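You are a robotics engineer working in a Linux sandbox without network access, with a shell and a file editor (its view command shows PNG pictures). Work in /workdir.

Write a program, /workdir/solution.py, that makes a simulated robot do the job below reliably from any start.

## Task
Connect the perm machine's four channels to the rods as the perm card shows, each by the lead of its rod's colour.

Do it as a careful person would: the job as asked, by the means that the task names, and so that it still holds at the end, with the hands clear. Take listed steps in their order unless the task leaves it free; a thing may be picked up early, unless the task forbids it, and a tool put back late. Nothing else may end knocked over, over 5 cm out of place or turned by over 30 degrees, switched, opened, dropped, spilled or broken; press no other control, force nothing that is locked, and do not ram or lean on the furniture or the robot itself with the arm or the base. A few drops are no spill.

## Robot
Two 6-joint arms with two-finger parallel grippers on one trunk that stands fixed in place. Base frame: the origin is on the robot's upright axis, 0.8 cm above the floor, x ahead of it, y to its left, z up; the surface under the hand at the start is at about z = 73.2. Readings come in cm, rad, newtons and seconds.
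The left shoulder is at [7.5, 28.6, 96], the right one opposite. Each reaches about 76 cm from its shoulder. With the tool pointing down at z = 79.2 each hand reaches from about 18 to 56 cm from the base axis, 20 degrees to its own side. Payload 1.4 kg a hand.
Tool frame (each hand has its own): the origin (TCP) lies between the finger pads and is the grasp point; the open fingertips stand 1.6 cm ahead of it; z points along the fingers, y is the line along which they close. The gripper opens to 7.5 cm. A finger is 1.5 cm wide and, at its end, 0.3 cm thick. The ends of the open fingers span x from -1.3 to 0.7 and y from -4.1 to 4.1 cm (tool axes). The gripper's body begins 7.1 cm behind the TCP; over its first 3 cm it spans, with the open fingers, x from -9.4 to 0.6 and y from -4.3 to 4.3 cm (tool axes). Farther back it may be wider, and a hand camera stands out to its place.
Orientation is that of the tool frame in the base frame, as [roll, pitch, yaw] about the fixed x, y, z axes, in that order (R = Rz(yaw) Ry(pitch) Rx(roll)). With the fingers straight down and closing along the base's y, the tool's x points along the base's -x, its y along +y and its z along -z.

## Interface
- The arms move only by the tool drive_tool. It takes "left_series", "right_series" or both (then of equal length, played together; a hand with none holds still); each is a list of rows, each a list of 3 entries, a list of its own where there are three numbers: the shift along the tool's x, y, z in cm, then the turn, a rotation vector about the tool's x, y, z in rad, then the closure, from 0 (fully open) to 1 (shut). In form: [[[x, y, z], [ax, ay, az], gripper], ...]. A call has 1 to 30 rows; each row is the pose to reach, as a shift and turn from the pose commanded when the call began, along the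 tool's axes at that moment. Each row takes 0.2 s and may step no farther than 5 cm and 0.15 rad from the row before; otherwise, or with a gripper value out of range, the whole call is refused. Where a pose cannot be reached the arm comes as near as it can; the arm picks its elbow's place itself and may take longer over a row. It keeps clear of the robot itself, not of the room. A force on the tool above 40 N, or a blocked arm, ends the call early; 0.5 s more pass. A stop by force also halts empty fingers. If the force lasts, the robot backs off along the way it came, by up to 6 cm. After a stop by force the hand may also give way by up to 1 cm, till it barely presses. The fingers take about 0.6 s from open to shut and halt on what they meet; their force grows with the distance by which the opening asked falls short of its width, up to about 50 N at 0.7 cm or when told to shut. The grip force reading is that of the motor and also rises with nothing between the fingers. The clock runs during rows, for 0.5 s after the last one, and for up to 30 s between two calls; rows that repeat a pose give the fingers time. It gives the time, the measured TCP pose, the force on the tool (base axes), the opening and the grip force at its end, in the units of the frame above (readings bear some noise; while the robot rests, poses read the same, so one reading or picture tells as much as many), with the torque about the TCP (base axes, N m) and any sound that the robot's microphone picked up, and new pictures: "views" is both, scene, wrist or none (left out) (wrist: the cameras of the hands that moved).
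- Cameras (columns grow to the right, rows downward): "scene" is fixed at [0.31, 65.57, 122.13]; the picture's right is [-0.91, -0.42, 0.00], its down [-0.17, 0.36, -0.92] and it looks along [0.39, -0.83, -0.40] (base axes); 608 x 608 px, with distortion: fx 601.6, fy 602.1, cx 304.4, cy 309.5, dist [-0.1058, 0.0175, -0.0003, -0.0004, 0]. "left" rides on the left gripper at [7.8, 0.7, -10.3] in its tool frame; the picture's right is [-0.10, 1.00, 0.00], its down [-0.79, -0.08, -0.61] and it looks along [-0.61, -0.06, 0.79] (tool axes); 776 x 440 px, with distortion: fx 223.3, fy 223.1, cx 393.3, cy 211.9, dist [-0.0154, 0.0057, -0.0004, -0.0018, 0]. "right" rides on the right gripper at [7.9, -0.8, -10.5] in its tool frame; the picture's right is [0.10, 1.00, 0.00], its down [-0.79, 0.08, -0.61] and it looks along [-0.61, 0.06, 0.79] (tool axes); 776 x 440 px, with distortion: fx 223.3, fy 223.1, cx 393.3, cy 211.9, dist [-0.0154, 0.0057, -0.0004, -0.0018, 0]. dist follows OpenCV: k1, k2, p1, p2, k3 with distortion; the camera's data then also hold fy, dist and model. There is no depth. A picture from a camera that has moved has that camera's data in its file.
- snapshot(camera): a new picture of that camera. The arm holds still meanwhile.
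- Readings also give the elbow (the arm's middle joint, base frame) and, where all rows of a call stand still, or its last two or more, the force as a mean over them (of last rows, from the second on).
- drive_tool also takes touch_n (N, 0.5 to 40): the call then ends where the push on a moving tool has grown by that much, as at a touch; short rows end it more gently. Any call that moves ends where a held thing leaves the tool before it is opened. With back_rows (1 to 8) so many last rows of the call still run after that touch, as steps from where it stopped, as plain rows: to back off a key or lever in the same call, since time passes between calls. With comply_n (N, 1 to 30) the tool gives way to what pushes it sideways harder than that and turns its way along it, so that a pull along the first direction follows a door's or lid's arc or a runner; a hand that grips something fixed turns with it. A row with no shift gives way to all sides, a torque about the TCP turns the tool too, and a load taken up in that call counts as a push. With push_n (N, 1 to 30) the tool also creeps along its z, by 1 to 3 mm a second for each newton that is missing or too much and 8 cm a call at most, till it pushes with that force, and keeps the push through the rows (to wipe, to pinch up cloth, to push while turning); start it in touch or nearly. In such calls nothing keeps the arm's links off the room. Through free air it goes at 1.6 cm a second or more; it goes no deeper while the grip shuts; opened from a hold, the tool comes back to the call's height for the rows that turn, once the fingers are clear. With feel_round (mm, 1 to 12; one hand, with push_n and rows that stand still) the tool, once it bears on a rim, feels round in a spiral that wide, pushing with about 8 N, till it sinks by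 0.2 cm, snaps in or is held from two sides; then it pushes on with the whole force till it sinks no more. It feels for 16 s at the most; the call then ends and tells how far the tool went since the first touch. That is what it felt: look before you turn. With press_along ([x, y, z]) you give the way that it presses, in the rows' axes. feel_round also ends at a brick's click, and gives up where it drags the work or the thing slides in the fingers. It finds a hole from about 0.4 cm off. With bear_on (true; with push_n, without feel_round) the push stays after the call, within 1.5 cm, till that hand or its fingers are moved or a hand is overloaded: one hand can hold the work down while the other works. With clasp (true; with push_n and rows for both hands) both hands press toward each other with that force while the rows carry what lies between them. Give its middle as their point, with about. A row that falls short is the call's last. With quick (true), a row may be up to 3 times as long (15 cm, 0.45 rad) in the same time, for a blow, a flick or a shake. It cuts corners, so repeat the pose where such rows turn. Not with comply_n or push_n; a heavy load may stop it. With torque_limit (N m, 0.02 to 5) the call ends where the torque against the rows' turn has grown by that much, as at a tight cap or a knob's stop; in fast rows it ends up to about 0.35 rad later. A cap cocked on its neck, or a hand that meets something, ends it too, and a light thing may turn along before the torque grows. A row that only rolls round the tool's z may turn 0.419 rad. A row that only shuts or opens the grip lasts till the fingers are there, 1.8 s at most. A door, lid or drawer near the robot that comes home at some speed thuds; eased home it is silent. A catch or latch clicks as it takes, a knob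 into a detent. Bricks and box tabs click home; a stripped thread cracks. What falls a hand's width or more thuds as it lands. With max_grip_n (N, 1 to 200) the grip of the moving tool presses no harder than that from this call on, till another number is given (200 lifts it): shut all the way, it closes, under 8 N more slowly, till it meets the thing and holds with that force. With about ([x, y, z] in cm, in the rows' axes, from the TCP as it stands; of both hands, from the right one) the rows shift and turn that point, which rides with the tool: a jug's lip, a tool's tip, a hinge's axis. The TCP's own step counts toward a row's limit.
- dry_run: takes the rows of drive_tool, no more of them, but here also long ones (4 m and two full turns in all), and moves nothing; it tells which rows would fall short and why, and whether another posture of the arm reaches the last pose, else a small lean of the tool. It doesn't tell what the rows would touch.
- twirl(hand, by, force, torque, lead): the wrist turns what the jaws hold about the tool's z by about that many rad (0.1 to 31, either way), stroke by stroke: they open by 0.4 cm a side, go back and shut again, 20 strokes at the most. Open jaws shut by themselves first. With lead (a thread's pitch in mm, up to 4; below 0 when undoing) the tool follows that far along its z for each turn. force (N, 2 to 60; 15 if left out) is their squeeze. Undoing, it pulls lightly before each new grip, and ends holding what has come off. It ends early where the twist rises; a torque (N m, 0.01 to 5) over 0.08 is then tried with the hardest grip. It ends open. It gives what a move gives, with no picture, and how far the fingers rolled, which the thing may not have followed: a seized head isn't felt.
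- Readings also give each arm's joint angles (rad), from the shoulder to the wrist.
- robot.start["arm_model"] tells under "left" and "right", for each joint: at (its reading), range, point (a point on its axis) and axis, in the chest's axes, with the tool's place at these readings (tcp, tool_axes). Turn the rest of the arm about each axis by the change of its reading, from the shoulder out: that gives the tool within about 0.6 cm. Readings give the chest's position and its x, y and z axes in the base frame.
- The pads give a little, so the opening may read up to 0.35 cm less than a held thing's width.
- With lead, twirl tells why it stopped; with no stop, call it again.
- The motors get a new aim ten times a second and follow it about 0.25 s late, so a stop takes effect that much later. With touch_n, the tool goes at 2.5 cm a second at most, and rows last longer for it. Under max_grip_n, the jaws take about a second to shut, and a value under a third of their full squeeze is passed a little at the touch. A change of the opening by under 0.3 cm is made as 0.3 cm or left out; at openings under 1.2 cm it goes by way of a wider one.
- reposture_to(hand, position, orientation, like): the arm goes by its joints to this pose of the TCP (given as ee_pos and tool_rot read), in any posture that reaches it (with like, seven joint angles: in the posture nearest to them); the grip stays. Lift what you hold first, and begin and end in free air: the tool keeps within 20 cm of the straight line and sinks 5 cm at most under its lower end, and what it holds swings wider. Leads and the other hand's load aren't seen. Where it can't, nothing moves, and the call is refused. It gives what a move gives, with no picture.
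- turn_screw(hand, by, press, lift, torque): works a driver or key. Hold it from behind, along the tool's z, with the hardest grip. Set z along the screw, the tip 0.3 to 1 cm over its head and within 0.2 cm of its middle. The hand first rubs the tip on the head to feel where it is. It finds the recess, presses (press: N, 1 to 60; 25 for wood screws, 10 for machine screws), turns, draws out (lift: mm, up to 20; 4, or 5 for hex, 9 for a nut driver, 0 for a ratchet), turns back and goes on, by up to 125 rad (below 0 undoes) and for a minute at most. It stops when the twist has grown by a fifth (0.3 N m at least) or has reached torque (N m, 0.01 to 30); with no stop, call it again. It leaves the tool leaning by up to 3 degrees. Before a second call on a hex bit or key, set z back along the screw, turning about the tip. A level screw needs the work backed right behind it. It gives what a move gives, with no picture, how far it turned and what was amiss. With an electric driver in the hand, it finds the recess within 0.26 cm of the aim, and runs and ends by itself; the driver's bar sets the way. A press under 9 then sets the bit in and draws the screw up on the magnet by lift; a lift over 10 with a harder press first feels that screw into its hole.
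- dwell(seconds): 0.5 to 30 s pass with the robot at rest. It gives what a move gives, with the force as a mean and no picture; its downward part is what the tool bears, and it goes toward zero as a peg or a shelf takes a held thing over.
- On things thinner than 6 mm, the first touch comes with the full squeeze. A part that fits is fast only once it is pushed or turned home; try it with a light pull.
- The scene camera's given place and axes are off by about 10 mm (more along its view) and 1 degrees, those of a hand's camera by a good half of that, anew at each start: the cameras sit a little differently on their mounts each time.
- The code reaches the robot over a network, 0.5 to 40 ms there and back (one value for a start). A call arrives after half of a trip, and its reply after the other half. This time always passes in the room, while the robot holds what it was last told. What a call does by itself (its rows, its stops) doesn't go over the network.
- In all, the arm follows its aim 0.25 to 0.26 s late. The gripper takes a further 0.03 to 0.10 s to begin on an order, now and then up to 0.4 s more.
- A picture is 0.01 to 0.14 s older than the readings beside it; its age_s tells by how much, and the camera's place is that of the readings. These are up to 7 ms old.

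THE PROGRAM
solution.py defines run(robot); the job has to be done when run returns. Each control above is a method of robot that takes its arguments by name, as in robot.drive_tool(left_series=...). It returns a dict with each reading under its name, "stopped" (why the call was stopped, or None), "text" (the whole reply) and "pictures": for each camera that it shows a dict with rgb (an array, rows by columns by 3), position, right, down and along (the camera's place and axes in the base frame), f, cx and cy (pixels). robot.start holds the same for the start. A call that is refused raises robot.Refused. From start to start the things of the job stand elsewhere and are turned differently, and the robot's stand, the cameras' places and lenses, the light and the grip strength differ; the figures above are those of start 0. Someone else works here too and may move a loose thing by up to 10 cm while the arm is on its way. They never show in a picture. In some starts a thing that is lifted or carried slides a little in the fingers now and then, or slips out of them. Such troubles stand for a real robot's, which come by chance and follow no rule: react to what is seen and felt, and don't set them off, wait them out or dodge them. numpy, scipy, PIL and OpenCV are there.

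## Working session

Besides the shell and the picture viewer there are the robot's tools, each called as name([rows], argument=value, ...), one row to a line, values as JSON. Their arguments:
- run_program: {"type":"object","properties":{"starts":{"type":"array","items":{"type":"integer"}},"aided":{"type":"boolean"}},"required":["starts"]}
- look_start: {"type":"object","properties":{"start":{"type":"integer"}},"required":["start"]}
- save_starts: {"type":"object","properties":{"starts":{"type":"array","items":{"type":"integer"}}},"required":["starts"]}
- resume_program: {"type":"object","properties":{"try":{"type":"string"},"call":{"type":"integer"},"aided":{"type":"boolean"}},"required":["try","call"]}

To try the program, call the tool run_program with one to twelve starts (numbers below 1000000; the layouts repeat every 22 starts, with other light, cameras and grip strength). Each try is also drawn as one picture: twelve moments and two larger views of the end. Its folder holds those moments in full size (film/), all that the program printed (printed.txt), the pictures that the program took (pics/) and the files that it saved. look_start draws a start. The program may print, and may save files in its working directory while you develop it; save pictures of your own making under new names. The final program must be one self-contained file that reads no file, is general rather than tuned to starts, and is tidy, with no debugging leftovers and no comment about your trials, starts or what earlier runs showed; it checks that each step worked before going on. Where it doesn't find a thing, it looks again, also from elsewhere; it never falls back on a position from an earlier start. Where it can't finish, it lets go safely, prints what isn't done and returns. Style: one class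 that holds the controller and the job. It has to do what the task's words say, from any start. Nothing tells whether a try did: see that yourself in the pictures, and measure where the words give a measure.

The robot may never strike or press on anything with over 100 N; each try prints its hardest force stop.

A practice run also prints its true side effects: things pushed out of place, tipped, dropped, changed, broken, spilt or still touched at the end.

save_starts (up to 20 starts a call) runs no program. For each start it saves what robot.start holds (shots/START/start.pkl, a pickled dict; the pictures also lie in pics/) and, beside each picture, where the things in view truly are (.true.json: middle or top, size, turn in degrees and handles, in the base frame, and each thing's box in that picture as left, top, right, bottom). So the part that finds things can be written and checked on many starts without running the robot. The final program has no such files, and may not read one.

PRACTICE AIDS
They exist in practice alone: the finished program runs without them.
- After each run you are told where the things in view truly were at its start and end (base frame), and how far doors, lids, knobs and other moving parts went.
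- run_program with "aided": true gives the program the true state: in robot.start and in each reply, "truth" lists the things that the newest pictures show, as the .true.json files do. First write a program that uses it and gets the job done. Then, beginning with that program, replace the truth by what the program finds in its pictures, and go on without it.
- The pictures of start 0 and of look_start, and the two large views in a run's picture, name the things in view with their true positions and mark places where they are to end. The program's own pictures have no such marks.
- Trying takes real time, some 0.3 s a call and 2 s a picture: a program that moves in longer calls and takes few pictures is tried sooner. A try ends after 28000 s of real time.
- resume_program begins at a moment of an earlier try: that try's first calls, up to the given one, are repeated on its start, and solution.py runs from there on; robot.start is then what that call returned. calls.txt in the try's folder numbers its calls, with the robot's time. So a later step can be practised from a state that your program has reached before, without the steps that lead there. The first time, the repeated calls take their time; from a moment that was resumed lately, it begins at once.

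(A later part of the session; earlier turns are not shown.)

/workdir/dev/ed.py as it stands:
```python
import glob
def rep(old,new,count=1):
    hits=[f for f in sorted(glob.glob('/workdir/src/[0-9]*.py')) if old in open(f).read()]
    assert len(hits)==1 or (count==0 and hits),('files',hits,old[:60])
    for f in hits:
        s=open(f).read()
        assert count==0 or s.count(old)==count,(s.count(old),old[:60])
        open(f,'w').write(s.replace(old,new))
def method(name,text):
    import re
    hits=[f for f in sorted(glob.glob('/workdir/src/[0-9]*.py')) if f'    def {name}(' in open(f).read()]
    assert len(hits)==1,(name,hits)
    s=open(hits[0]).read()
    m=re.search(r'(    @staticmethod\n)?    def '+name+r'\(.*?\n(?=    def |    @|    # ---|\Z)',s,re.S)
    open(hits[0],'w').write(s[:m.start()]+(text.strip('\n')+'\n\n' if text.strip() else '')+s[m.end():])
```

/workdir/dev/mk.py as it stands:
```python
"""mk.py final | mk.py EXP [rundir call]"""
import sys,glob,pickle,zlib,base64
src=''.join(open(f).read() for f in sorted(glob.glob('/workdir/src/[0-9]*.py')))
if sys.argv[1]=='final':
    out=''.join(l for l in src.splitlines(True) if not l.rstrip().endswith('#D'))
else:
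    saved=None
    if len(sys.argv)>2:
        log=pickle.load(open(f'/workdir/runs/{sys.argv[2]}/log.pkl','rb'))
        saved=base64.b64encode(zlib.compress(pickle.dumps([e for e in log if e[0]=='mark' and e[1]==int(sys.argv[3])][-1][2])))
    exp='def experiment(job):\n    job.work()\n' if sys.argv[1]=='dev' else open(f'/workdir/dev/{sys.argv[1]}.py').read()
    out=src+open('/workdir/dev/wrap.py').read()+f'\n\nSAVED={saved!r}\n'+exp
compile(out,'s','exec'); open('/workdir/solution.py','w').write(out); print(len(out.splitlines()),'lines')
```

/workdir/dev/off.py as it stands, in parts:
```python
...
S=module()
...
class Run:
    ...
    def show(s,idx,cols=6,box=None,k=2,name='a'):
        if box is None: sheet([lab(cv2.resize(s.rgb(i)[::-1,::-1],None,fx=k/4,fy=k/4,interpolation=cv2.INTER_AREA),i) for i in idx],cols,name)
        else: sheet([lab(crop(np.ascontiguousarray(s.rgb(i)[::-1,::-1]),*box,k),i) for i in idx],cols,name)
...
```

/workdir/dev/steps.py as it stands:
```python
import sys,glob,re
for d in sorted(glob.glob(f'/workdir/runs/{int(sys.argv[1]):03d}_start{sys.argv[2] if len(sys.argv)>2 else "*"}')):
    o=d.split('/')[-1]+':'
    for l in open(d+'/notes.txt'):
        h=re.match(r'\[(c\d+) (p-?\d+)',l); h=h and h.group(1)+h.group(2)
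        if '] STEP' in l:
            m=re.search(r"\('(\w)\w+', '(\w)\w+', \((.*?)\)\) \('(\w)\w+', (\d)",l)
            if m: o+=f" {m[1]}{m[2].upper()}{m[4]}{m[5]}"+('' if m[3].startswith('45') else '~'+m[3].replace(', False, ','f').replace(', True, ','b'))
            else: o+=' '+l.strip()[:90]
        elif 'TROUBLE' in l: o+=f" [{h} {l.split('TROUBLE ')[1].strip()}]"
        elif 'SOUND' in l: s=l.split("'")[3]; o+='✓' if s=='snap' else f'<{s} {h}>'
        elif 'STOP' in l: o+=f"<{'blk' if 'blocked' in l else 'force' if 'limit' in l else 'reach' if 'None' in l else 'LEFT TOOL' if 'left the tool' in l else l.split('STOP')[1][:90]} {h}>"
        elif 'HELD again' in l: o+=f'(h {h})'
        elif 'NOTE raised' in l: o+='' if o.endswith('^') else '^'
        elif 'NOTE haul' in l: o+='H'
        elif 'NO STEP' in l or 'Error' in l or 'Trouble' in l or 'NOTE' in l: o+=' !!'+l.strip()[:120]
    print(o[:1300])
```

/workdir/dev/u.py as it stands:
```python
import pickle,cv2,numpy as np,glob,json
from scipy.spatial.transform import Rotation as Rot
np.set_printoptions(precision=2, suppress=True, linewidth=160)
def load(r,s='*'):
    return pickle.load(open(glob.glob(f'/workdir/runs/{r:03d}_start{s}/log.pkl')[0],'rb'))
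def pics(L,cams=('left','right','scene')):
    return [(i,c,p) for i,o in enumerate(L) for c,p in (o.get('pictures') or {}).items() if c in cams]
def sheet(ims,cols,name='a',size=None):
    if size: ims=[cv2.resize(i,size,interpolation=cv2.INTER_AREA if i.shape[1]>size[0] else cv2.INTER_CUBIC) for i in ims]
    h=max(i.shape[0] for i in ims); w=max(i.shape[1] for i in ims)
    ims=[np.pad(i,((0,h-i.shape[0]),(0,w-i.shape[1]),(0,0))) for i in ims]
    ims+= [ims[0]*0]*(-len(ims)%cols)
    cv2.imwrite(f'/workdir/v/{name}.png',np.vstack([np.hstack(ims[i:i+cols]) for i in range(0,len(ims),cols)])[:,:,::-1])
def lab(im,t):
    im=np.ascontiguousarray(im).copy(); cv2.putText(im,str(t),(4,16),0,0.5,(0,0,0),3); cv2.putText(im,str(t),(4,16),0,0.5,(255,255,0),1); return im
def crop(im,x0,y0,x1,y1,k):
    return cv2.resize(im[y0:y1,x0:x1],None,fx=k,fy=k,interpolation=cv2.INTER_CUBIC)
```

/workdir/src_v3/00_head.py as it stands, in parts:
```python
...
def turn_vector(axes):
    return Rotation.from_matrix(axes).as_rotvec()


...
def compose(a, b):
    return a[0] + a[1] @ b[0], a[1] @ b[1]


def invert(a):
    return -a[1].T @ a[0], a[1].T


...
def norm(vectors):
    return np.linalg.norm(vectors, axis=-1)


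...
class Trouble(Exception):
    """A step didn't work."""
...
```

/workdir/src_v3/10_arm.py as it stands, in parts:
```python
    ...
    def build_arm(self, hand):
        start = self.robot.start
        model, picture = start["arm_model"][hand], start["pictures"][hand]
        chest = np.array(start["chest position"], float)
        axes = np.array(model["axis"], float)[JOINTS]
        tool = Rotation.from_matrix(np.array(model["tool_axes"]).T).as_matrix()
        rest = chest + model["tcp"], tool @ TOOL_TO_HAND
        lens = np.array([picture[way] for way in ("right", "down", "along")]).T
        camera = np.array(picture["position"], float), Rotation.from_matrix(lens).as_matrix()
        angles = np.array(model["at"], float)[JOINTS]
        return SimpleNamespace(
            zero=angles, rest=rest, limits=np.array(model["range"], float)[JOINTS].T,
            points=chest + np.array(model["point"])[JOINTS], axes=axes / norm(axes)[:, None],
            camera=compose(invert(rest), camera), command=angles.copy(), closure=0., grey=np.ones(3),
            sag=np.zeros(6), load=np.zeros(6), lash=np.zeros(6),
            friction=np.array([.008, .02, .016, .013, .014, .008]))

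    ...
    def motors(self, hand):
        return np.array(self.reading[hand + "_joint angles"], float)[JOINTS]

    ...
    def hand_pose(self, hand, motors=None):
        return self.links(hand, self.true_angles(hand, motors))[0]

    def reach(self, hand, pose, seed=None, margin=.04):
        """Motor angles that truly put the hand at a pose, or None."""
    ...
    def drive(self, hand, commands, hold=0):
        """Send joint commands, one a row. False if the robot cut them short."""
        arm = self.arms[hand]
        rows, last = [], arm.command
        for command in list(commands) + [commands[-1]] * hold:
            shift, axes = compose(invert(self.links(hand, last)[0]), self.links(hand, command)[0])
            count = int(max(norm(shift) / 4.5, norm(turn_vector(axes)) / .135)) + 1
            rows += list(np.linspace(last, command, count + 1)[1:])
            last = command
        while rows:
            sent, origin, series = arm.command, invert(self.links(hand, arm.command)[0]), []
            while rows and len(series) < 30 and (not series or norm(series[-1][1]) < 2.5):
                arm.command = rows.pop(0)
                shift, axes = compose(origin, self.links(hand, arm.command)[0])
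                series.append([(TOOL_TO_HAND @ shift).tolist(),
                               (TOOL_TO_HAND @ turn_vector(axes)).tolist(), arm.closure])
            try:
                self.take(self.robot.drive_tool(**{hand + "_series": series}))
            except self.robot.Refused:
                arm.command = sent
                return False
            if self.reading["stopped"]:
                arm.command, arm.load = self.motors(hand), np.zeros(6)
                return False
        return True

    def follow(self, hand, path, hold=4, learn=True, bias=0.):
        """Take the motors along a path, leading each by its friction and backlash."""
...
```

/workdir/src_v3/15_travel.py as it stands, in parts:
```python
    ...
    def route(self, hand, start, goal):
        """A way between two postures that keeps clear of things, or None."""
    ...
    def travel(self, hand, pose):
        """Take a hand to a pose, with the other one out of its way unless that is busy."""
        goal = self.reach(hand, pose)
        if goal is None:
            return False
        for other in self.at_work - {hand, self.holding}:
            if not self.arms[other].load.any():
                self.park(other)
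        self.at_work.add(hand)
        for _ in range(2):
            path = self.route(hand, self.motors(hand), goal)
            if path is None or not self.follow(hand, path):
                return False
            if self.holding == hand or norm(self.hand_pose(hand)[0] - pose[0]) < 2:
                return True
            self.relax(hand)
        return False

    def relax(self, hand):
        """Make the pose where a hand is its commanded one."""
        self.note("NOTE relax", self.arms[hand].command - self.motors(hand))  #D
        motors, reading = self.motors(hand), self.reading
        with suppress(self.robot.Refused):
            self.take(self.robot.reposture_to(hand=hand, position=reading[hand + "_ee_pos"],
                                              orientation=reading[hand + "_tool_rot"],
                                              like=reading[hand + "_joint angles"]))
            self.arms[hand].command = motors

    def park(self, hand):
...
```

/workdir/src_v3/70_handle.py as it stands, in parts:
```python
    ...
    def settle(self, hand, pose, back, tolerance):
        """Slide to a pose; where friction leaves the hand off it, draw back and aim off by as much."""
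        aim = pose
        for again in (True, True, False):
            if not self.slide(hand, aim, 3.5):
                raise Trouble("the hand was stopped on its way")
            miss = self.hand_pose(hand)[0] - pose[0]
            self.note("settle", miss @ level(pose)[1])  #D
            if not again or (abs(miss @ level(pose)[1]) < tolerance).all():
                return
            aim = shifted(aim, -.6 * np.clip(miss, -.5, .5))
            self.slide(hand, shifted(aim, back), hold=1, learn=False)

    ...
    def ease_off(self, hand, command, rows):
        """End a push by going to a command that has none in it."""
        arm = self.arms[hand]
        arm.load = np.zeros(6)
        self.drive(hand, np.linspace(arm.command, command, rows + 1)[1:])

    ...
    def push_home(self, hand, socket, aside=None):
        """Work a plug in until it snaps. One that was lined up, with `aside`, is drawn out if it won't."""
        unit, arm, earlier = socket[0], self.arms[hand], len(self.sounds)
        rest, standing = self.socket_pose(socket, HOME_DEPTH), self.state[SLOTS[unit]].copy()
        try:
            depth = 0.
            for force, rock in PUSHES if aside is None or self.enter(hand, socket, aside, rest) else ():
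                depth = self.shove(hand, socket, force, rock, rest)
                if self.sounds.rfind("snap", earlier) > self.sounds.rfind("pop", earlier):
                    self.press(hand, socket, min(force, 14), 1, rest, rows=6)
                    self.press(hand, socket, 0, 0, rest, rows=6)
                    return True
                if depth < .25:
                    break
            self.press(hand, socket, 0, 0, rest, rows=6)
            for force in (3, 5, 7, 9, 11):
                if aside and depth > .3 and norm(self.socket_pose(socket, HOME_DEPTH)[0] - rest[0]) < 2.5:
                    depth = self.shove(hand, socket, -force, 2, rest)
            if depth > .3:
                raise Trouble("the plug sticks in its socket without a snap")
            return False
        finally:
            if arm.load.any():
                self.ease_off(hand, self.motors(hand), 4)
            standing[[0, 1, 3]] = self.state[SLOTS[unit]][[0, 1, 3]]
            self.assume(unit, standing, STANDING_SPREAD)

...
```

```bash
cd /workdir/dev; cat > e2.py <<'E'
from ed import *
rep("sag=np.zeros(6), load=np.zeros(6), lash=np.zeros(6),","sag=np.zeros(6), load=np.zeros(6), lash=np.zeros(6), adrift=False,")
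rep('''            if self.reading["stopped"]:
''','''            arm.adrift |= "out of reach" in self.reading["text"]
            if self.reading["stopped"]:
''')
method('travel','''
    def go(self, hand, goal, hold=4):
        """Take an arm to a posture by a clear way."""
        if self.arms[hand].adrift:
            self.relax(hand)
        path = self.route(hand, self.motors(hand), goal)
        return path is not None and self.follow(hand, path, hold)

    def travel(self, hand, pose):
        """Take a hand to a pose, with the other one out of its way unless that is busy."""
        goal = self.reach(hand, pose)
        if goal is None:
            return False
        for other in self.at_work - {hand, self.holding}:
            if not self.arms[other].load.any():
                self.park(other)
        self.at_work.add(hand)
        for _ in range(2):
            if not self.go(hand, goal):
                return False
            shift, axes = compose(invert(pose), self.hand_pose(hand))
            if self.holding == hand or norm(shift) < 1.5 and norm(turn_vector(axes)) < .05:
                return True
            self.arms[hand].adrift = True
        return norm(shift) < 2.5
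''')
rep('''            self.arms[hand].command = motors
''','''            self.arms[hand].command, self.arms[hand].adrift = motors, False
''')
rep('''        """Make the pose where a hand is its commanded one."""''','''        """Make the pose where a hand is its commanded one, after the robot has changed that by itself."""''')
rep('''            path = self.route(hand, self.motors(hand), goal)
            if path is not None and self.follow(hand, path, 0):
''','''            if self.go(hand, goal, 0):
''')
rep('''            if not again or (abs''','''            if norm(miss) > 1.3:
                raise Trouble("something is in the hand's way")
            if not again or (abs''')
rep('''            if arm.load.any():
                self.ease_off(hand, self.motors(hand), 4)
''','''            self.ease_off(hand, self.motors(hand) + arm.sag, 3)
''')
E
python e2.py; python mk.py dev; python - <<'E'
import re,glob,numpy as np
m=[]
for f in glob.glob('/workdir/runs/023_*/notes.txt'):
    for l in open(f):
        if '] settle' in l: m.append(np.linalg.norm([float(x) for x in l.split('[')[2].strip(']\n').split()]))
print(np.sort(m)[::-1][:20].round(2),len(m))
E
```

```text
1733 lines
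[2.3  2.09 2.03 1.64 1.64 1.61 1.19 1.01 0.64 0.61 0.58 0.54 0.53 0.51
 0.43 0.41 0.4  0.4  0.37 0.35] 85
```

run_program(starts=[54,77,100,124,147,170,193,216,240,242])

```text
start 54: the program ran to its end; ended at 705 s after 378 calls; force stops 0; side effects: none; picture: runs/024_start54/film.png
truly, at the start (base frame, cm): red lead middle [37.5, -19.3, 74.4]; red plug middle [35.3, 3.9, 74.8], turned -174.0 degrees; red plug middle [39.6, -42.4, 74.8], turned -175.0 degrees; blue lead middle [42.9, -3.2, 74.6]; blue plug middle [43.6, 19.8, 74.8], turned 168.0 degrees; blue plug middle [47.6, -25.7, 74.9], turned -163.0 degrees; yellow lead middle [41.5, -10.4, 74.4]; yellow plug middle [44.0, 12.4, 74.8], turned -175.0 degrees; yellow plug middle [37.7, -33.2, 74.8], turned 173.0 degrees; green lead middle [46.6, -1.2, 74.4]; green plug middle [47.3, 22.1, 74.8], turned 178.0 degrees; green plug middle [45.7, -24.5, 74.8], turned 177.0 degrees; perm rod holder middle [58.1, -23.5, 77.4], turned -94.0 degrees; perm machine middle [58.1, -0.3, 79.9], turned -88.0 degrees
truly, at the end (base frame, cm): red lead middle [39.3, -11.9, 76.0]; red plug middle [51.2, -7.8, 78.3], turned 92.0 degrees; red plug middle [51.2, -20.6, 78.3], turned -95.0 degrees; blue lead middle [41.5, -9.3, 76.3]; blue plug middle [50.6, 6.6, 78.3], turned 93.0 degrees; blue plug middle [50.8, -25.3, 78.3], turned -95.0 degrees; yellow lead middle [40.2, -15.8, 76.3]; yellow plug middle [51.0, -3.0, 78.3], turned 92.0 degrees; yellow plug middle [50.3, -30.1, 78.3], turned -94.0 degrees; green lead middle [39.7, -8.3, 76.0]; green plug middle [50.8, 1.8, 78.3], turned 92.0 degrees; green plug middle [51.5, -15.8, 78.3], turned -94.0 degrees; perm rod holder middle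 [58.2, -23.5, 77.4], turned -94.0 degrees
Done: the four channels are connected to the rods as the card shows.
seated 8 steps 10 ssssssss [1.32 1.29 1.32 1.36 1.33 1.29 1.28 1.21]

start 77: the program ran to its end; ended at 829 s after 427 calls; force stops 0; side effects: none; picture: runs/024_start77/film.png
truly, at the start (base frame, cm): red lead middle [33.4, 7.8, 74.9]; red plug middle [33.6, 31.0, 75.3], turned 179.0 degrees; red plug middle [33.0, -15.5, 75.3], turned 179.0 degrees; blue lead middle [40.7, 3.7, 74.9]; blue plug middle [43.2, 26.8, 75.3], turned 174.0 degrees; blue plug middle [38.0, -19.5, 75.3], turned 174.0 degrees; yellow lead middle [49.2, -8.9, 74.9]; yellow plug middle [44.4, 13.9, 75.3], turned -169.0 degrees; yellow plug middle [53.7, -31.7, 75.3], turned -169.0 degrees; green lead middle [47.7, 11.4, 74.9]; green plug middle [44.5, 34.5, 75.3], turned -172.0 degrees; green plug middle [50.7, -11.7, 75.3], turned -172.0 degrees; perm machine middle [58.4, 10.7, 80.5], turned -90.0 degrees
truly, at the end (base frame, cm): red lead middle [39.8, -2.9, 76.6]; red plug middle [51.3, 4.0, 78.8], turned 87.0 degrees; red plug middle [52.5, -9.8, 78.8], turned -89.0 degrees; blue lead middle [43.5, 2.0, 77.2]; blue plug middle [51.9, 18.4, 78.8], turned 88.0 degrees; blue plug middle [52.6, -14.6, 78.8], turned -90.0 degrees; yellow lead middle [42.0, -5.6, 76.7]; yellow plug middle [51.5, 8.8, 78.8], turned 87.0 degrees; yellow plug middle [52.6, -19.4, 78.8], turned -90.0 degrees; green lead middle [40.4, 4.6, 76.5]; green plug middle [51.6, 13.6, 78.8], turned 87.0 degrees; green plug middle [52.4, -5.0, 78.8], turned -89.0 degrees
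The green lead: the plug can't be taken as it lies.
The green lead: the plug can't be taken as it lies.
Done: the four channels are connected to the rods as the card shows.
seated 8 steps 12 ssssssss [1.26 1.31 1.24 1.3  1.2  1.29 1.28 1.28]

start 100: the program ran to its end; ended at 924 s after 485 calls; force stops 0; side effects: none; picture: runs/024_start100/film.png
truly, at the start (base frame, cm): red lead middle [29.0, -10.6, 74.8]; red plug middle [30.8, 12.6, 75.3], turned 175.0 degrees; red plug middle [27.0, -33.8, 75.3], turned 175.0 degrees; blue lead middle [32.4, -2.2, 74.8]; blue plug middle [34.5, 21.0, 75.3], turned 175.0 degrees; blue plug middle [30.2, -25.4, 75.3], turned 175.0 degrees; yellow lead middle [37.4, -9.8, 74.8]; yellow plug middle [37.6, 13.5, 75.3], turned 179.0 degrees; yellow plug middle [37.0, -33.1, 75.3], turned 179.0 degrees; green lead middle [40.5, -12.0, 74.8]; green plug middle [40.6, 11.3, 75.3], turned 180.0 degrees; green plug middle [40.2, -35.3, 75.3], turned 180.0 degrees; perm rod holder middle [52.3, -26.9, 77.9], turned -93.0 degrees; perm machine middle [53.1, -1.5, 80.4], turned -95.0 degrees
truly, at the end (base frame, cm): red lead middle [34.0, -16.0, 76.7]; red plug middle [46.3, -8.9, 78.7], turned 88.0 degrees; red plug middle [45.7, -24.4, 78.8], turned -92.0 degrees; blue lead middle [38.1, -11.6, 77.5]; blue plug middle [46.8, 5.5, 78.7], turned 89.0 degrees; blue plug middle [45.6, -29.2, 78.7], turned -93.0 degrees; yellow lead middle [36.2, -18.6, 76.8]; yellow plug middle [46.5, -4.1, 78.7], turned 88.0 degrees; yellow plug middle [45.4, -34.0, 78.7], turned -93.0 degrees; green lead middle [34.9, -8.8, 76.3]; green plug middle [46.6, 0.7, 78.7], turned 88.0 degrees; green plug middle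 [45.9, -19.6, 78.7], turned -92.0 degrees; perm rod holder middle [52.9, -27.1, 77.9], turned -92.0 degrees
The red lead: something is in the hand's way.
The red lead: the hand can't get down to the plug.
The red lead: something is in the hand's way.
The red lead: something is in the hand's way.
Done: the four channels are connected to the rods as the card shows.
seated 8 steps 15 ssssssss [1.29 1.3  1.32 1.3  1.29 1.28 1.2  1.3 ]

start 124: the program ran to its end; ended at 581 s after 315 calls; force stops 0; side effects: none; picture: runs/024_start124/film.png
truly, at the start (base frame, cm): red lead middle [33.5, -13.7, 74.3]; red plug middle [31.4, 9.5, 74.7], turned -175.0 degrees; red plug middle [35.4, -37.0, 74.7], turned -175.0 degrees; blue lead middle [39.1, -1.5, 74.3]; blue plug middle [38.6, 21.8, 74.7], turned -179.0 degrees; blue plug middle [39.6, -24.8, 74.7], turned -179.0 degrees; yellow lead middle [46.6, -14.6, 74.3]; yellow plug middle [40.4, 7.9, 74.7], turned -170.0 degrees; yellow plug middle [52.4, -37.1, 74.7], turned -164.0 degrees; green lead middle [42.8, -0.9, 74.3]; green plug middle [44.1, 22.0, 74.7], turned -176.0 degrees; green plug middle [43.7, -23.7, 74.7], turned -162.0 degrees; perm machine middle [57.6, 4.5, 79.8], turned -84.0 degrees; perm rod holder middle [60.7, -18.3, 77.3], turned -85.0 degrees
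truly, at the end (base frame, cm): red lead middle [41.0, -8.5, 75.9]; red plug middle [52.1, -3.2, 78.2], turned 95.0 degrees; red plug middle [53.5, -16.5, 78.2], turned -85.0 degrees; blue lead middle [43.4, -5.9, 76.9]; blue plug middle [50.8, 11.1, 78.2], turned 96.0 degrees; blue plug middle [53.8, -21.2, 78.2], turned -85.0 degrees; yellow lead middle [42.9, -13.3, 75.9]; yellow plug middle [51.7, 1.6, 78.2], turned 95.0 degrees; yellow plug middle [54.4, -26.0, 78.2], turned -85.0 degrees; green lead middle [40.4, -4.1, 76.2]; green plug middle [51.3, 6.4, 78.2], turned 95.0 degrees; green plug middle [53.0, -11.7, 78.2], turned -84.0 degrees
Done: the four channels are connected to the rods as the card shows.
seated 8 steps 8 ssssssss [1.3  1.29 1.32 1.3  1.33 1.22 1.23 1.35]

start 147: the program ran to its end; ended at 582 s after 316 calls; force stops 0; side effects: none; picture: runs/024_start147/film.png
truly, at the start (base frame, cm): red lead middle [32.4, -12.0, 74.9]; red plug middle [33.4, 11.3, 75.3], turned 177.0 degrees; red plug middle [31.2, -35.2, 75.3], turned 177.0 degrees; blue lead middle [35.5, -6.1, 75.0]; blue plug middle [41.2, 16.1, 75.3], turned 162.0 degrees; blue plug middle [35.9, -28.8, 75.3], turned -166.0 degrees; yellow lead middle [39.3, -13.2, 74.9]; yellow plug middle [41.9, 9.3, 75.3], turned -173.0 degrees; yellow plug middle [37.8, -36.1, 75.3], turned -174.0 degrees; green lead middle [38.3, 1.9, 75.0]; green plug middle [34.5, 24.8, 75.3], turned -172.0 degrees; green plug middle [42.6, -20.8, 75.3], turned -176.0 degrees; perm rod holder middle [53.8, -26.2, 78.0], turned -89.0 degrees; perm machine middle [54.7, -2.7, 80.5], turned -89.0 degrees
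truly, at the end (base frame, cm): red lead middle [36.0, -17.4, 76.7]; red plug middle [47.7, -10.1, 78.8], turned 91.0 degrees; red plug middle [48.7, -23.5, 78.8], turned -92.0 degrees; blue lead middle [39.1, -12.5, 76.5]; blue plug middle [47.3, 4.3, 78.8], turned 92.0 degrees; blue plug middle [48.5, -28.3, 78.8], turned -92.0 degrees; yellow lead middle [37.8, -19.0, 76.7]; yellow plug middle [47.5, -5.3, 78.9], turned 91.0 degrees; yellow plug middle [48.4, -33.1, 78.8], turned -92.0 degrees; green lead middle [36.6, -9.5, 76.7]; green plug middle [47.4, -0.5, 78.8], turned 91.0 degrees; green plug middle [48.9, -18.7, 78.8], turned -78.0 degrees; perm rod holder middle [55.9, -26.2, 78.0], turned -92.0 degrees
Done: the four channels are connected to the rods as the card shows.
seated 8 steps 8 ssssssss [1.29 1.29 1.31 1.32 1.31 1.18 1.23 1.32]

start 170: the program ran to its end; ended at 654 s after 350 calls; force stops 0; side effects: none; picture: runs/024_start170/film.png
truly, at the start (base frame, cm): red lead middle [31.2, -26.0, 73.7]; red plug middle [30.8, -2.7, 74.1], turned -179.0 degrees; red plug middle [31.4, -49.3, 74.1], turned -179.0 degrees; blue lead middle [30.2, -3.9, 73.7]; blue plug middle [32.8, 19.3, 74.1], turned 173.0 degrees; blue plug middle [27.4, -27.0, 74.1], turned 173.0 degrees; yellow lead middle [43.4, -23.5, 73.8]; yellow plug middle [39.8, -0.5, 74.1], turned -172.0 degrees; yellow plug middle [44.7, -46.7, 74.1], turned 180.0 degrees; green lead middle [42.8, -10.3, 73.7]; green plug middle [44.2, 12.8, 74.1], turned -178.0 degrees; green plug middle [39.3, -33.3, 74.1], turned 169.0 degrees; perm rod holder middle [52.0, -29.9, 76.8], turned -93.0 degrees; perm machine middle [54.8, -5.1, 79.3], turned -93.0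 degrees
truly, at the end (base frame, cm): red lead middle [35.2, -18.0, 75.3]; red plug middle [47.3, -11.3, 77.6], turned 84.0 degrees; red plug middle [46.9, -26.7, 77.6], turned -96.0 degrees; blue lead middle [39.6, -13.4, 76.5]; blue plug middle [48.9, 3.0, 77.6], turned 84.0 degrees; blue plug middle [46.3, -31.5, 77.6], turned -97.0 degrees; yellow lead middle [37.3, -20.7, 75.3]; yellow plug middle [47.9, -6.5, 77.6], turned 84.0 degrees; yellow plug middle [45.9, -36.3, 77.6], turned -96.0 degrees; green lead middle [36.5, -10.8, 75.4]; green plug middle [48.4, -1.8, 77.6], turned 84.0 degrees; green plug middle [47.5, -22.0, 77.6], turned -96.0 degrees; perm rod holder middle [53.9, -29.9, 76.8], turned -96.0 degrees
Done: the four channels are connected to the rods as the card shows.
seated 8 steps 9 ssssssss [1.3  1.29 1.32 1.29 1.3  1.22 1.2  1.25]

start 193: the program ran to its end; ended at 709 s after 383 calls; force stops 0; side effects: none; picture: runs/024_start193/film.png
truly, at the start (base frame, cm): red lead middle [38.8, -17.6, 74.3]; red plug middle [36.0, 5.5, 74.7], turned -173.0 degrees; red plug middle [41.3, -40.8, 74.7], turned -173.0 degrees; blue lead middle [41.5, 4.5, 74.3]; blue plug middle [39.7, 27.8, 74.7], turned -176.0 degrees; blue plug middle [41.2, -18.7, 74.7], turned 174.0 degrees; yellow lead middle [44.4, -8.4, 74.3]; yellow plug middle [45.2, 14.9, 74.7], turned 178.0 degrees; yellow plug middle [43.3, -31.6, 74.7], turned 178.0 degrees; green lead middle [49.2, -7.1, 74.3]; green plug middle [48.9, 16.2, 74.7], turned -179.0 degrees; green plug middle [49.3, -30.4, 74.7], turned -179.0 degrees; perm machine middle [60.4, 3.8, 79.8], turned -91.0 degrees
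truly, at the end (base frame, cm): red lead middle [43.6, -8.5, 76.3]; red plug middle [53.1, -3.0, 78.2], turned 87.0 degrees; red plug middle [55.0, -20.1, 78.2], turned -89.0 degrees; blue lead middle [47.3, -7.1, 77.2]; blue plug middle [53.7, 11.4, 78.2], turned 88.0 degrees; blue plug middle [55.2, -24.9, 78.2], turned -89.0 degrees; yellow lead middle [46.4, -12.6, 76.6]; yellow plug middle [53.3, 1.8, 78.2], turned 88.0 degrees; yellow plug middle [55.3, -29.7, 78.2], turned -89.0 degrees; green lead middle [43.1, -4.3, 75.7]; green plug middle [53.5, 6.6, 78.2], turned 88.0 degrees; green plug middle [54.9, -15.3, 78.2], turned -88.0 degrees
Done: the four channels are connected to the rods as the card shows.
seated 8 steps 10 ssssssss [1.29 1.3  1.29 1.32 1.29 1.31 1.26 1.33]

start 216: the program ran to its end; ended at 645 s after 343 calls; force stops 0; side effects: none; picture: runs/024_start216/film.png
truly, at the start (base frame, cm): red lead middle [30.7, -4.5, 74.0]; red plug middle [32.3, 18.7, 74.5], turned 176.0 degrees; red plug middle [28.9, -27.8, 74.5], turned 176.0 degrees; blue lead middle [35.2, 10.7, 74.0]; blue plug middle [36.6, 33.9, 74.5], turned 176.0 degrees; blue plug middle [33.6, -12.6, 74.5], turned 176.0 degrees; yellow lead middle [40.2, -3.9, 74.1]; yellow plug middle [38.8, 17.0, 74.5], turned 150.0 degrees; yellow plug middle [45.6, -25.0, 74.5], turned 173.0 degrees; green lead middle [42.1, 1.1, 74.0]; green plug middle [42.1, 24.4, 74.5], turned 179.0 degrees; green plug middle [41.7, -22.2, 74.5], turned 180.0 degrees; perm machine middle [54.4, 14.1, 79.6], turned -92.0 degrees; perm rod holder middle [52.8, -9.7, 77.1], turned -86.0 degrees
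truly, at the end (base frame, cm): red lead middle [35.4, 2.0, 75.8]; red plug middle [47.0, 7.4, 78.0], turned 87.0 degrees; red plug middle [47.7, -6.4, 78.0], turned -90.0 degrees; blue lead middle [39.2, 5.2, 76.2]; blue plug middle [47.8, 21.8, 78.0], turned 88.0 degrees; blue plug middle [47.8, -11.2, 78.0], turned -91.0 degrees; yellow lead middle [37.7, -1.8, 75.6]; yellow plug middle [47.3, 12.2, 78.0], turned 87.0 degrees; yellow plug middle [47.8, -16.0, 78.0], turned -90.0 degrees; green lead middle [36.8, 5.9, 75.8]; green plug middle [47.5, 17.0, 78.0], turned -135.0 degrees; green plug middle [47.8, -1.7, 78.0], turned -90.0 degrees
Done: the four channels are connected to the rods as the card shows.
seated 8 steps 9 ssssssss [1.31 1.2  1.28 1.28 1.32 1.32 1.32 1.34]

start 240: the program ran to its end; ended at 694 s after 359 calls; force stops 0; side effects: none; picture: runs/024_start240/film.png
truly, at the start (base frame, cm): red lead middle [31.1, -22.0, 74.0]; red plug middle [27.7, 1.0, 74.4], turned -172.0 degrees; red plug middle [34.3, -45.1, 74.4], turned -172.0 degrees; blue lead middle [38.2, -0.9, 74.1]; blue plug middle [40.5, 22.2, 74.4], turned 171.0 degrees; blue plug middle [34.0, -23.6, 74.4], turned 163.0 degrees; yellow lead middle [37.9, -15.4, 74.1]; yellow plug middle [36.0, 7.7, 74.4], turned 179.0 degrees; yellow plug middle [37.2, -38.3, 74.4], turned 168.0 degrees; green lead middle [44.5, -16.6, 74.0]; green plug middle [40.7, 6.4, 74.4], turned -172.0 degrees; green plug middle [48.1, -39.6, 74.4], turned -171.0 degrees; perm machine middle [51.9, 1.6, 79.6], turned -93.0 degrees; perm rod holder middle [53.8, -22.7, 77.1], turned -86.0 degrees
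truly, at the end (base frame, cm): red lead middle [33.9, -13.9, 75.7]; red plug middle [44.7, -5.6, 77.9], turned 88.0 degrees; red plug middle [47.1, -20.5, 77.9], turned -87.0 degrees; blue lead middle [38.2, -8.5, 76.3]; blue plug middle [45.1, 8.8, 77.9], turned 89.0 degrees; blue plug middle [47.3, -25.3, 77.9], turned -87.0 degrees; yellow lead middle [36.6, -16.0, 75.6]; yellow plug middle [44.8, -0.8, 77.9], turned 88.0 degrees; yellow plug middle [47.6, -30.1, 77.9], turned -87.0 degrees; green lead middle [37.3, -14.3, 75.6]; green plug middle [44.0, 2.2, 74.4], turned 140.0 degrees; green plug middle [46.8, -15.7, 77.9], turned -87.0 degrees
Not done: the green lead isn't plugged into the machine.
seated 7 steps 9 sssssss [1.27 1.25 1.29 1.3  1.31 1.3  1.35]

start 242: the program ran to its end; ended at 626 s after 337 calls; force stops 0; side effects: none; picture: runs/024_start242/film.png
truly, at the start (base frame, cm): red lead middle [31.9, -18.0, 74.5]; red plug middle [28.3, 5.0, 75.0], turned -171.0 degrees; red plug middle [35.2, -41.0, 75.0], turned -171.0 degrees; blue lead middle [33.8, -3.5, 74.5]; blue plug middle [30.8, 19.6, 75.0], turned -173.0 degrees; blue plug middle [36.6, -26.6, 75.0], turned -173.0 degrees; yellow lead middle [45.5, -21.0, 74.6]; yellow plug middle [38.6, 1.2, 75.0], turned -163.0 degrees; yellow plug middle [52.3, -43.3, 75.0], turned -163.0 degrees; green lead middle [40.8, -8.8, 74.5]; green plug middle [37.8, 14.3, 75.0], turned -173.0 degrees; green plug middle [43.4, -32.0, 75.0], turned -173.0 degrees; perm machine middle [52.7, 3.3, 80.1], turned -81.0 degrees; perm rod holder middle [54.0, -22.1, 77.7], turned -85.0 degrees
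truly, at the end (base frame, cm): red lead middle [36.2, -11.3, 76.4]; red plug middle [47.2, -5.3, 78.4], turned 100.0 degrees; red plug middle [48.6, -20.2, 78.4], turned -86.0 degrees; blue lead middle [38.8, -9.6, 76.3]; blue plug middle [44.4, 8.9, 78.5], turned 101.0 degrees; blue plug middle [48.9, -25.0, 78.4], turned -86.0 degrees; yellow lead middle [38.6, -15.0, 76.3]; yellow plug middle [46.4, -0.5, 78.4], turned 101.0 degrees; yellow plug middle [49.2, -29.8, 78.4], turned -86.0 degrees; green lead middle [35.4, -7.2, 76.1]; green plug middle [45.5, 4.2, 78.4], turned 101.0 degrees; green plug middle [48.3, -15.4, 78.5], turned -85.0 degrees
Done: the four channels are connected to the rods as the card shows.
seated 8 steps 9 ssssssss [1.29 1.3  1.28 1.32 1.24 1.2  1.21 1.26]
```

```bash
cd /workdir/dev; python steps.py 24
```

```text
024_start100: gRm1✓ yRm2✓ bRm0✓ gRh0✓ bRh2~0f0, 0 bRh2(h c210p75)✓ rRm3✓ yRh3✓^ rRh1<reach c338p125> !![c338 p125 644s] NOTE relax [ 0.07 -0.05  0.08 -0.06  0.09  0.14]<reach c340p125><reach c342p126><reach c344p127> [c344p127 something is in the hand's way] !![c346 p127 652s] NOTE relax [ 0.07 -0.    0.26 -0.24  0.09  0.11]^ rRh1 !![c360 p133 683s] NOTE relax [ 0.02  0.03  0.06 -0.09  0.06  0.15]<blk c361p133><reach c362p133><blk c364p134> [c364p134 the hand can't get down to the plug] !![c366 p134 689s] NOTE relax [ 0.   -0.01 -0.02  0.    0.01 -0.01]^ rRh1~0f0, 0 rRh1 [c400p146 something is in the hand's way]^ rRh1 [c422p154 something is in the hand's way]^ rRh1~0f0, 0 rRh1✓
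024_start124: rRh1✓ yRm2✓ gRh0(h c114p44)(h c117p45)✓ rRm3✓ bRm0✓ bRh2(h c216p81)✓ yRh3✓ gRm1✓
024_start147: bRm0✓ gRm1✓ gRh0✓ rRh1✓ rRm3✓ bRh2(h c203p74)✓ yRh3✓ yRm2✓
024_start170:^ yRm2✓ rRm3✓ bRm0✓ gRm1✓ gRh0✓ rRh1✓ bRh2~0f0, 0 bRh2(h c285p102)✓ yRh3✓
024_start193: bRh2~0f0, 0 yRm2✓ rRm3✓ rRh1(h c129p49)✓ gRh0(h c165p62)✓ yRh3(h c209p76)✓ bRh2(h c244p89)✓ gRm1✓ bRm0~20f0, 0 bLm0✓
024_start216: yLm2✓ rLh1✓ rLm3✓ bLh2✓ gLh0✓ yRh3✓ bLm0✓ gLm1~0f0, 0(h c295p106) gLm1✓
024_start240: bRh2~0f0, 0 bRh2✓ yRh3✓ rRm3✓ rRh1✓ yRm2✓ gRh0~0f0, 0 bRm0✓ gRh0✓
024_start242: yRh3~0f0, 0 yRm2✓ rRh1(h c88p33)✓ gRm1✓ gRh0✓ bRh2(h c205p76)(h c208p77)✓ yRh3✓ rRm3✓ bRm0✓
024_start54: yRm2✓ rRh1✓ rRm3✓ bLm0✓ gRh0~0f0, 0 gRh0✓ gRm1✓ bRh2~35f0, 30 bRh2✓ yRh3✓
024_start77: rLh1✓ yRm2✓ bLm0✓ rRm3✓ gLm1 [c197p72 the plug can't be taken as it lies]^ gLm1 [c217p79 the plug can't be taken as it lies] gLm1~0f0, 0(h c243p88) gLm1✓ gLh0✓ bRh2~0f0, 0 bRh2✓ yRh3✓
```

```bash
cd /workdir; grep -E 'scan|STEP|raised' runs/024_start240/notes.txt | cut -c1-200; cd dev; cat > t23.py <<'E'
from off import *
r=Run(24,240); n=len(r.shots); print(n)
r.show([n-14,n-13,n-12,n-11,n-10,n-9,n-8,n-7,n-6],3,k=2.6)
E
python t23.py
```

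```text
[c30 p13 68s] scan 1 b(34.7,-22.3,-104) r(27.6,1.8,101) y(38.3,-36.9,-99) r(35.6,-43.7,-81) g(40.4,7.6,99) y(35.6,8.8,92) g(49.1,-37.7,-76) b(39.6,23.4,83) ['machine', 'holder']
[c30 p13 68s] STEP ('blue', 'right', (0, False, 0, 0)) ('holder', 2) 3.24 [ 34.74 -22.34  73.61] (array([ 36.  , -29.06,  73.54]), -60)
[c44 p17 100s] scan 1 b(36.2,-29.1,-66) r(27.6,1.9,101) y(38.3,-37.0,-99) r(35.5,-43.7,-80) g(40.4,7.7,99) y(35.7,8.9,97) b(38.9,15.9,79) g(49.0,-37.7,-77) ['machine', 'holder']
[c44 p17 100s] STEP ('blue', 'right', (45, False, 0, 0)) ('holder', 2) 1.20 [ 36.17 -29.11  73.63] None
[c78 p29 161s] scan 1 r(27.5,1.9,101) y(38.2,-37.0,-98) r(35.5,-43.7,-81) g(40.4,7.7,99) y(35.6,8.9,96) b(38.8,14.5,76) g(48.9,-37.7,-77) ['machine', 'holder']
[c78 p29 161s] STEP ('yellow', 'right', (45, False, 0, 0)) ('holder', 3) 1.44 [ 38.21 -36.96  73.55] None
[c114 p42 227s] scan 1 r(27.5,1.9,101) r(35.4,-43.7,-80) y(36.2,8.9,97) g(40.3,7.7,98) b(38.8,14.5,76) g(48.9,-37.8,-76) ['machine', 'holder']
[c114 p42 227s] STEP ('red', 'right', (45, False, 0, 0)) ('machine', 3) 2.37 [27.45  1.89 73.61] None
[c148 p54 289s] scan 1 r(35.0,-42.3,-78) g(40.3,7.7,99) y(36.2,8.9,97) b(38.8,14.6,75) g(48.6,-37.8,-77) ['machine', 'holder']
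[c148 p54 289s] STEP ('red', 'right', (45, False, 0, 0)) ('holder', 1) 2.53 [ 35.04 -42.34  73.48] None
[c183 p67 352s] scan 1 g(40.2,7.7,99) g(48.7,-37.8,-77) b(38.7,14.6,75) y(36.1,8.9,97) ['machine', 'holder']
[c183 p67 352s] STEP ('yellow', 'right', (45, False, 0, 0)) ('machine', 2) 3.78 [36.11  8.95 73.49] None
[c217 p77 415s] scan 1 b(38.1,12.2,68) g(40.2,7.7,99) g(48.6,-37.8,-78) ['machine', 'holder']
[c217 p77 415s] STEP ('green', 'right', (0, False, 0, 0)) ('holder', 0) 3.94 [ 48.61 -37.78  73.46] (array([ 42.  , -47.15,  73.5 ]), -80)
[c231 p81 444s] scan 1 b(38.1,12.2,68) g(42.0,-47.1,-83) g(41.4,-1.0,91) ['machine', 'holder']
[c231 p81 444s] STEP ('blue', 'right', (45, False, 0, 0)) ('machine', 0) 6.15 [38.14 12.21 73.5 ] None
[c260 p91 497s] scan 1 g(41.3,-1.0,90) g(42.0,-47.1,-83) ['machine', 'holder']
[c260 p91 497s] STEP ('green', 'right', (45, False, 0, 0)) ('holder', 0) 5.54 [ 41.99 -47.08  73.52] None
[c299 p106 562s] scan 1 g(43.4,3.4,67) ['machine', 'holder']
[c305 p109 571s] scan 3 g(43.4,3.4,68) ['machine', 'holder']
[c322 p117 609s] scan 8 g(43.4,3.4,67) ['machine']
[c335 p123 638s] scan 4 g(43.3,3.4,67) ['machine', 'holder']
[c341 p126 649s] scan 3 g(43.3,3.4,68) ['machine', 'holder']
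[c358 p134 687s] scan 8 g(43.4,3.4,68) ['machine']
135
```

View /workdir/v/a.png

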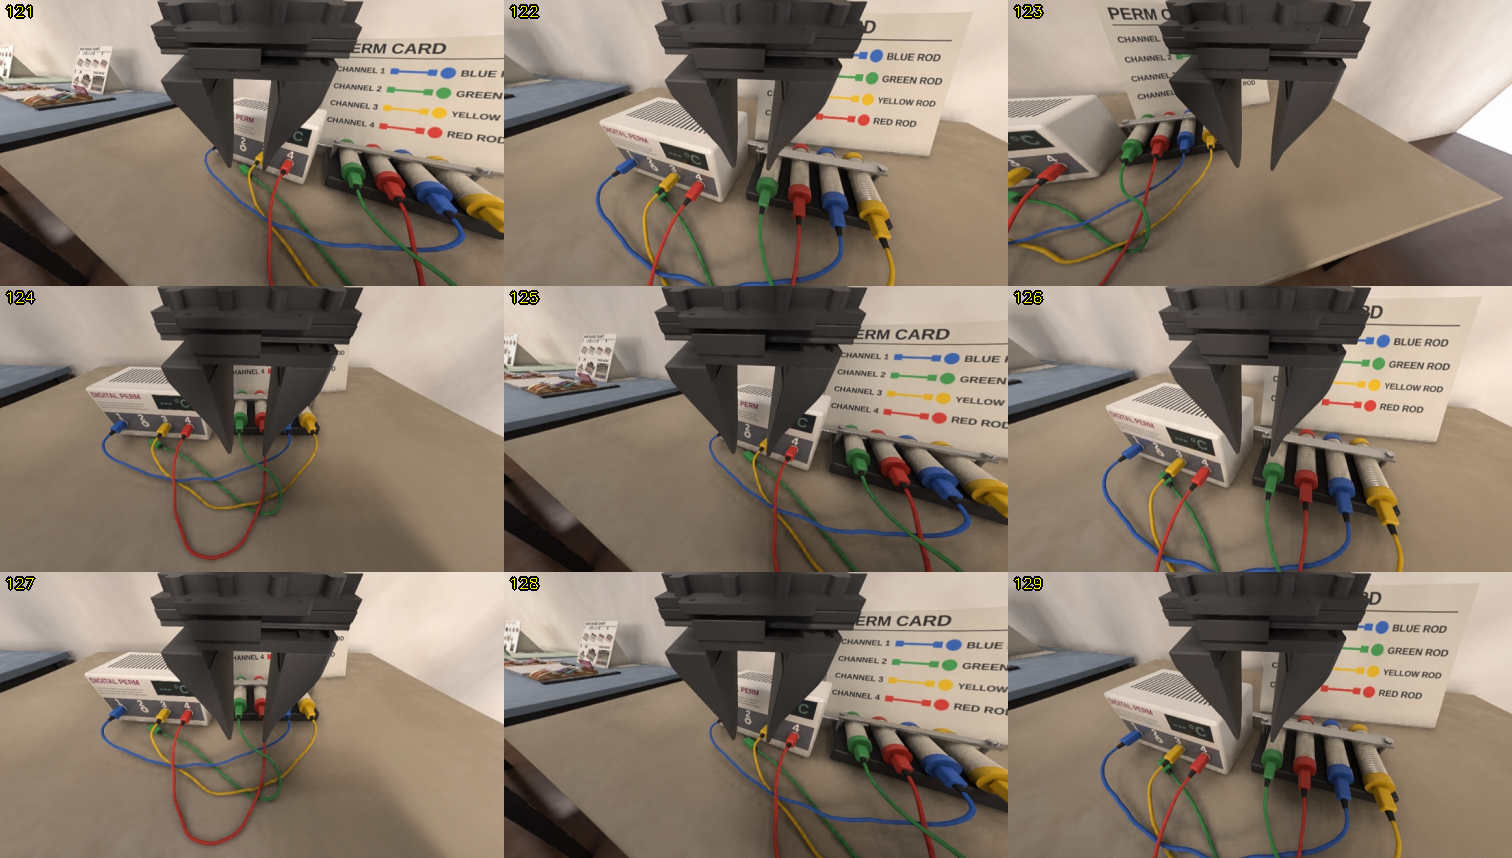

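```bash
cd /workdir; awk -F'[c ]' '$2>=333 && $2<=460' runs/024_start100/notes.txt | grep -E 'scan|STEP|raised|settle|hover' | cut -c1-170; cd dev; cat > t23.py <<'E'
from off import *
r=Run(24,100)
r.show([125,126,127,133,145,146,153,154,160],3,k=2.6)
for e in r.moves:
    if e[1] in (338,340,342,344,361,362,364,400,422):
        x=e[2]; q=np.array(x['right_joint angles'])[S.JOINTS]; print(e[1],x['right_ee_pos'],x['right_force'],q,[l[55:230] for l in x['text'].split('\n') if 'reach' in l])
E
python t23.py
```

```text
[c337 p125 638s] NOTE raised red [ 26.11 -34.62  74.89] [-59.33   0.     0.  ] 0.87 2
[c337 p125 638s] NOTE raised red [ 69.33 -30.68  77.98] [-112.5    0.     0. ] 0.00 2
[c337 p125 638s] NOTE raised red [ 67.76 -29.91  78.82] [-110.22    0.      0.  ] 0.00 2
[c337 p125 638s] scan 4 r(26.1,-34.6,-59) ['machine', 'holder']
[c337 p125 638s] STEP ('red', 'right', (45, False, 0, 0)) ('holder', 1) 0.38 [ 26.11 -34.62  74.89] None
[c341 p126 645s] hover [ 0.03 -0.04 -0.02] 0.16
[c344 p127 648s] settle [0.17 0.82 6.5 ]
[c359 p133 677s] NOTE raised red [ 67.36 -29.99  79.01] [-119.61    0.      0.  ] 0.00 2
[c359 p133 677s] scan 4 r(26.2,-34.7,-59) ['machine', 'holder']
[c359 p133 677s] STEP ('red', 'right', (45, False, 0, 0)) ('holder', 1) 1.82 [ 26.23 -34.75  74.58] None
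[c363 p134 685s] hover [ 0.04 -0.07  0.13] -1.26
[c379 p140 714s] NOTE raised red [ 67.02 -29.83  79.22] [-110.31    0.      0.  ] 0.00 2
[c379 p140 714s] scan 4 r(26.2,-34.8,-59) ['machine', 'holder']
[c379 p140 714s] STEP ('red', 'right', (0, False, 0, 0)) ('holder', 1) 2.42 [ 26.21 -34.78  74.6 ] (array([ 32.  , -41.23,  74.56]), -60)
[c381 p141 719s] hover [-0.04  0.05  0.09] -0.12
[c384 p142 724s] settle [-0.15  0.04 -0.12]
[c393 p144 742s] scan 1 r(32.2,-41.3,-59) ['machine', 'holder']
[c393 p144 742s] STEP ('red', 'right', (45, False, 0, 0)) ('holder', 1) 0.11 [ 32.15 -41.31  74.57] None
[c395 p145 747s] hover [ 0.   -0.13  0.03] -0.14
[c398 p146 752s] settle [-0.23 -0.39 -0.05]
[c400 p146 755s] settle [1.54 1.38 1.26]
[c415 p152 786s] NOTE raised red [ 69.41 -30.37  78.07] [-118.54    0.      0.  ] 0.00 2
[c415 p152 786s] NOTE raised red [ 67.25 -29.87  79.09] [-111.03    0.      0.  ] 0.00 2
[c415 p152 786s] NOTE raised red [ 66.02 -26.64  79.89] [164.06 -22.1    0.  ] 0.95 2
[c415 p152 786s] scan 4 r(31.8,-41.1,-61) r(66.0,-26.6,164) ['machine', 'holder']
[c415 p152 786s] STEP ('red', 'right', (45, False, 0, 0)) ('holder', 1) 4.72 [ 31.84 -41.12  74.61] None
[c417 p153 792s] hover [ 0.02 -0.16  0.05] 1.56
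[c420 p154 797s] settle [-0.35 -0.53 -0.08]
[c422 p154 800s] settle [1.52 1.43 1.14]
[c437 p160 831s] NOTE raised red [ 68.15 -29.88  78.41] [-115.74    0.      0.  ] 0.00 2
[c437 p160 831s] NOTE raised red [ 67.66 -29.78  78.8 ] [-109.83    0.      0.  ] 0.00 2
[c437 p160 831s] NOTE raised red [ 65.96 -26.56  79.87] [169.98 -21.75   0.  ] 1.00 2
[c437 p160 831s] scan 4 r(31.6,-41.0,-62) r(66.0,-26.6,170) ['machine', 'holder']
[c437 p160 831s] STEP ('red', 'right', (0, False, 0, 0)) ('holder', 1) 6.01 [ 31.59 -40.96  74.63] (array([ 36.  , -43.25,  74.58]), -60)
[c439 p161 837s] hover [-0.04 -0.06  0.03] 0.87
[c442 p162 842s] settle [-0.1  -0.15  0.02]
[c451 p164 859s] scan 1 r(36.2,-43.5,-60) ['machine', 'holder']
[c451 p164 859s] STEP ('red', 'right', (45, False, 0, 0)) ('holder', 1) 0.14 [ 36.21 -43.46  74.59] None
[c453 p165 864s] hover [-0.01 -0.01  0.03] 0.28
[c456 p166 869s] settle [-0.1  -0.01 -0.09]
338 [26.99, -32.76, 82.81] [3.8, -0.1, -0.2] [ 0.2  -0.23  2.75  0.32  2.22  1.04] ["an: row 17 (row 17: the arm would meet the robot's body; short by 0.5 cm and 0.07 rad)"]
340 [26.91, -32.7, 82.78] [3.7, 0.3, 0.2] [ 0.22 -0.25  2.77  0.3   2.24  1.07] ["an: row 3 (row 3: the arm would meet the robot's body; short by 0.4 cm and 0.052 rad)"]
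342 [26.96, -32.69, 82.8] [3.3, 0.3, 0.4] [ 0.22 -0.25  2.77  0.3   2.24  1.08] ["an: row 1 (row 1: the arm would meet the robot's body; short by 1.8 cm and 0.087 rad)"]
344 [27.24, -32.66, 82.88] [1.0, -0.7, 2.1] [ 0.21 -0.26  2.77  0.28  2.23  1.06] ["an: row 7 (row 7: the arm would meet the robot's body; short by 0.7 cm and 0.0 rad)"]
361 [27.06, -32.72, 83.63] [1.1, -2.3, 4.6] [ 0.24 -0.3   2.77  0.31  2.26  1.02] []
362 [27.07, -32.71, 83.63] [0.6, -3.8, 4.6] [ 0.24 -0.3   2.77  0.31  2.26  1.02] ["an: row 2 (row 2: the arm would meet the robot's body; short by 1.1 cm and 0.035 rad)"]
364 [27.17, -32.61, 83.59] [1.6, 0.3, 0.9] [ 0.24 -0.29  2.77  0.3   2.25  1.  ] ["an: row 2 (row 2: the arm would meet the robot's body; short by 1.0 cm and 0.017 rad)"]
400 [34.73, -40.48, 77.54] [0.3, 1.1, 7.8] [-0.12  0.3   2.74 -0.57  2.16  0.72] []
422 [34.42, -40.38, 77.42] [2.0, 0.5, 7.6] [-0.12  0.29  2.75 -0.56  2.16  0.72] []
```

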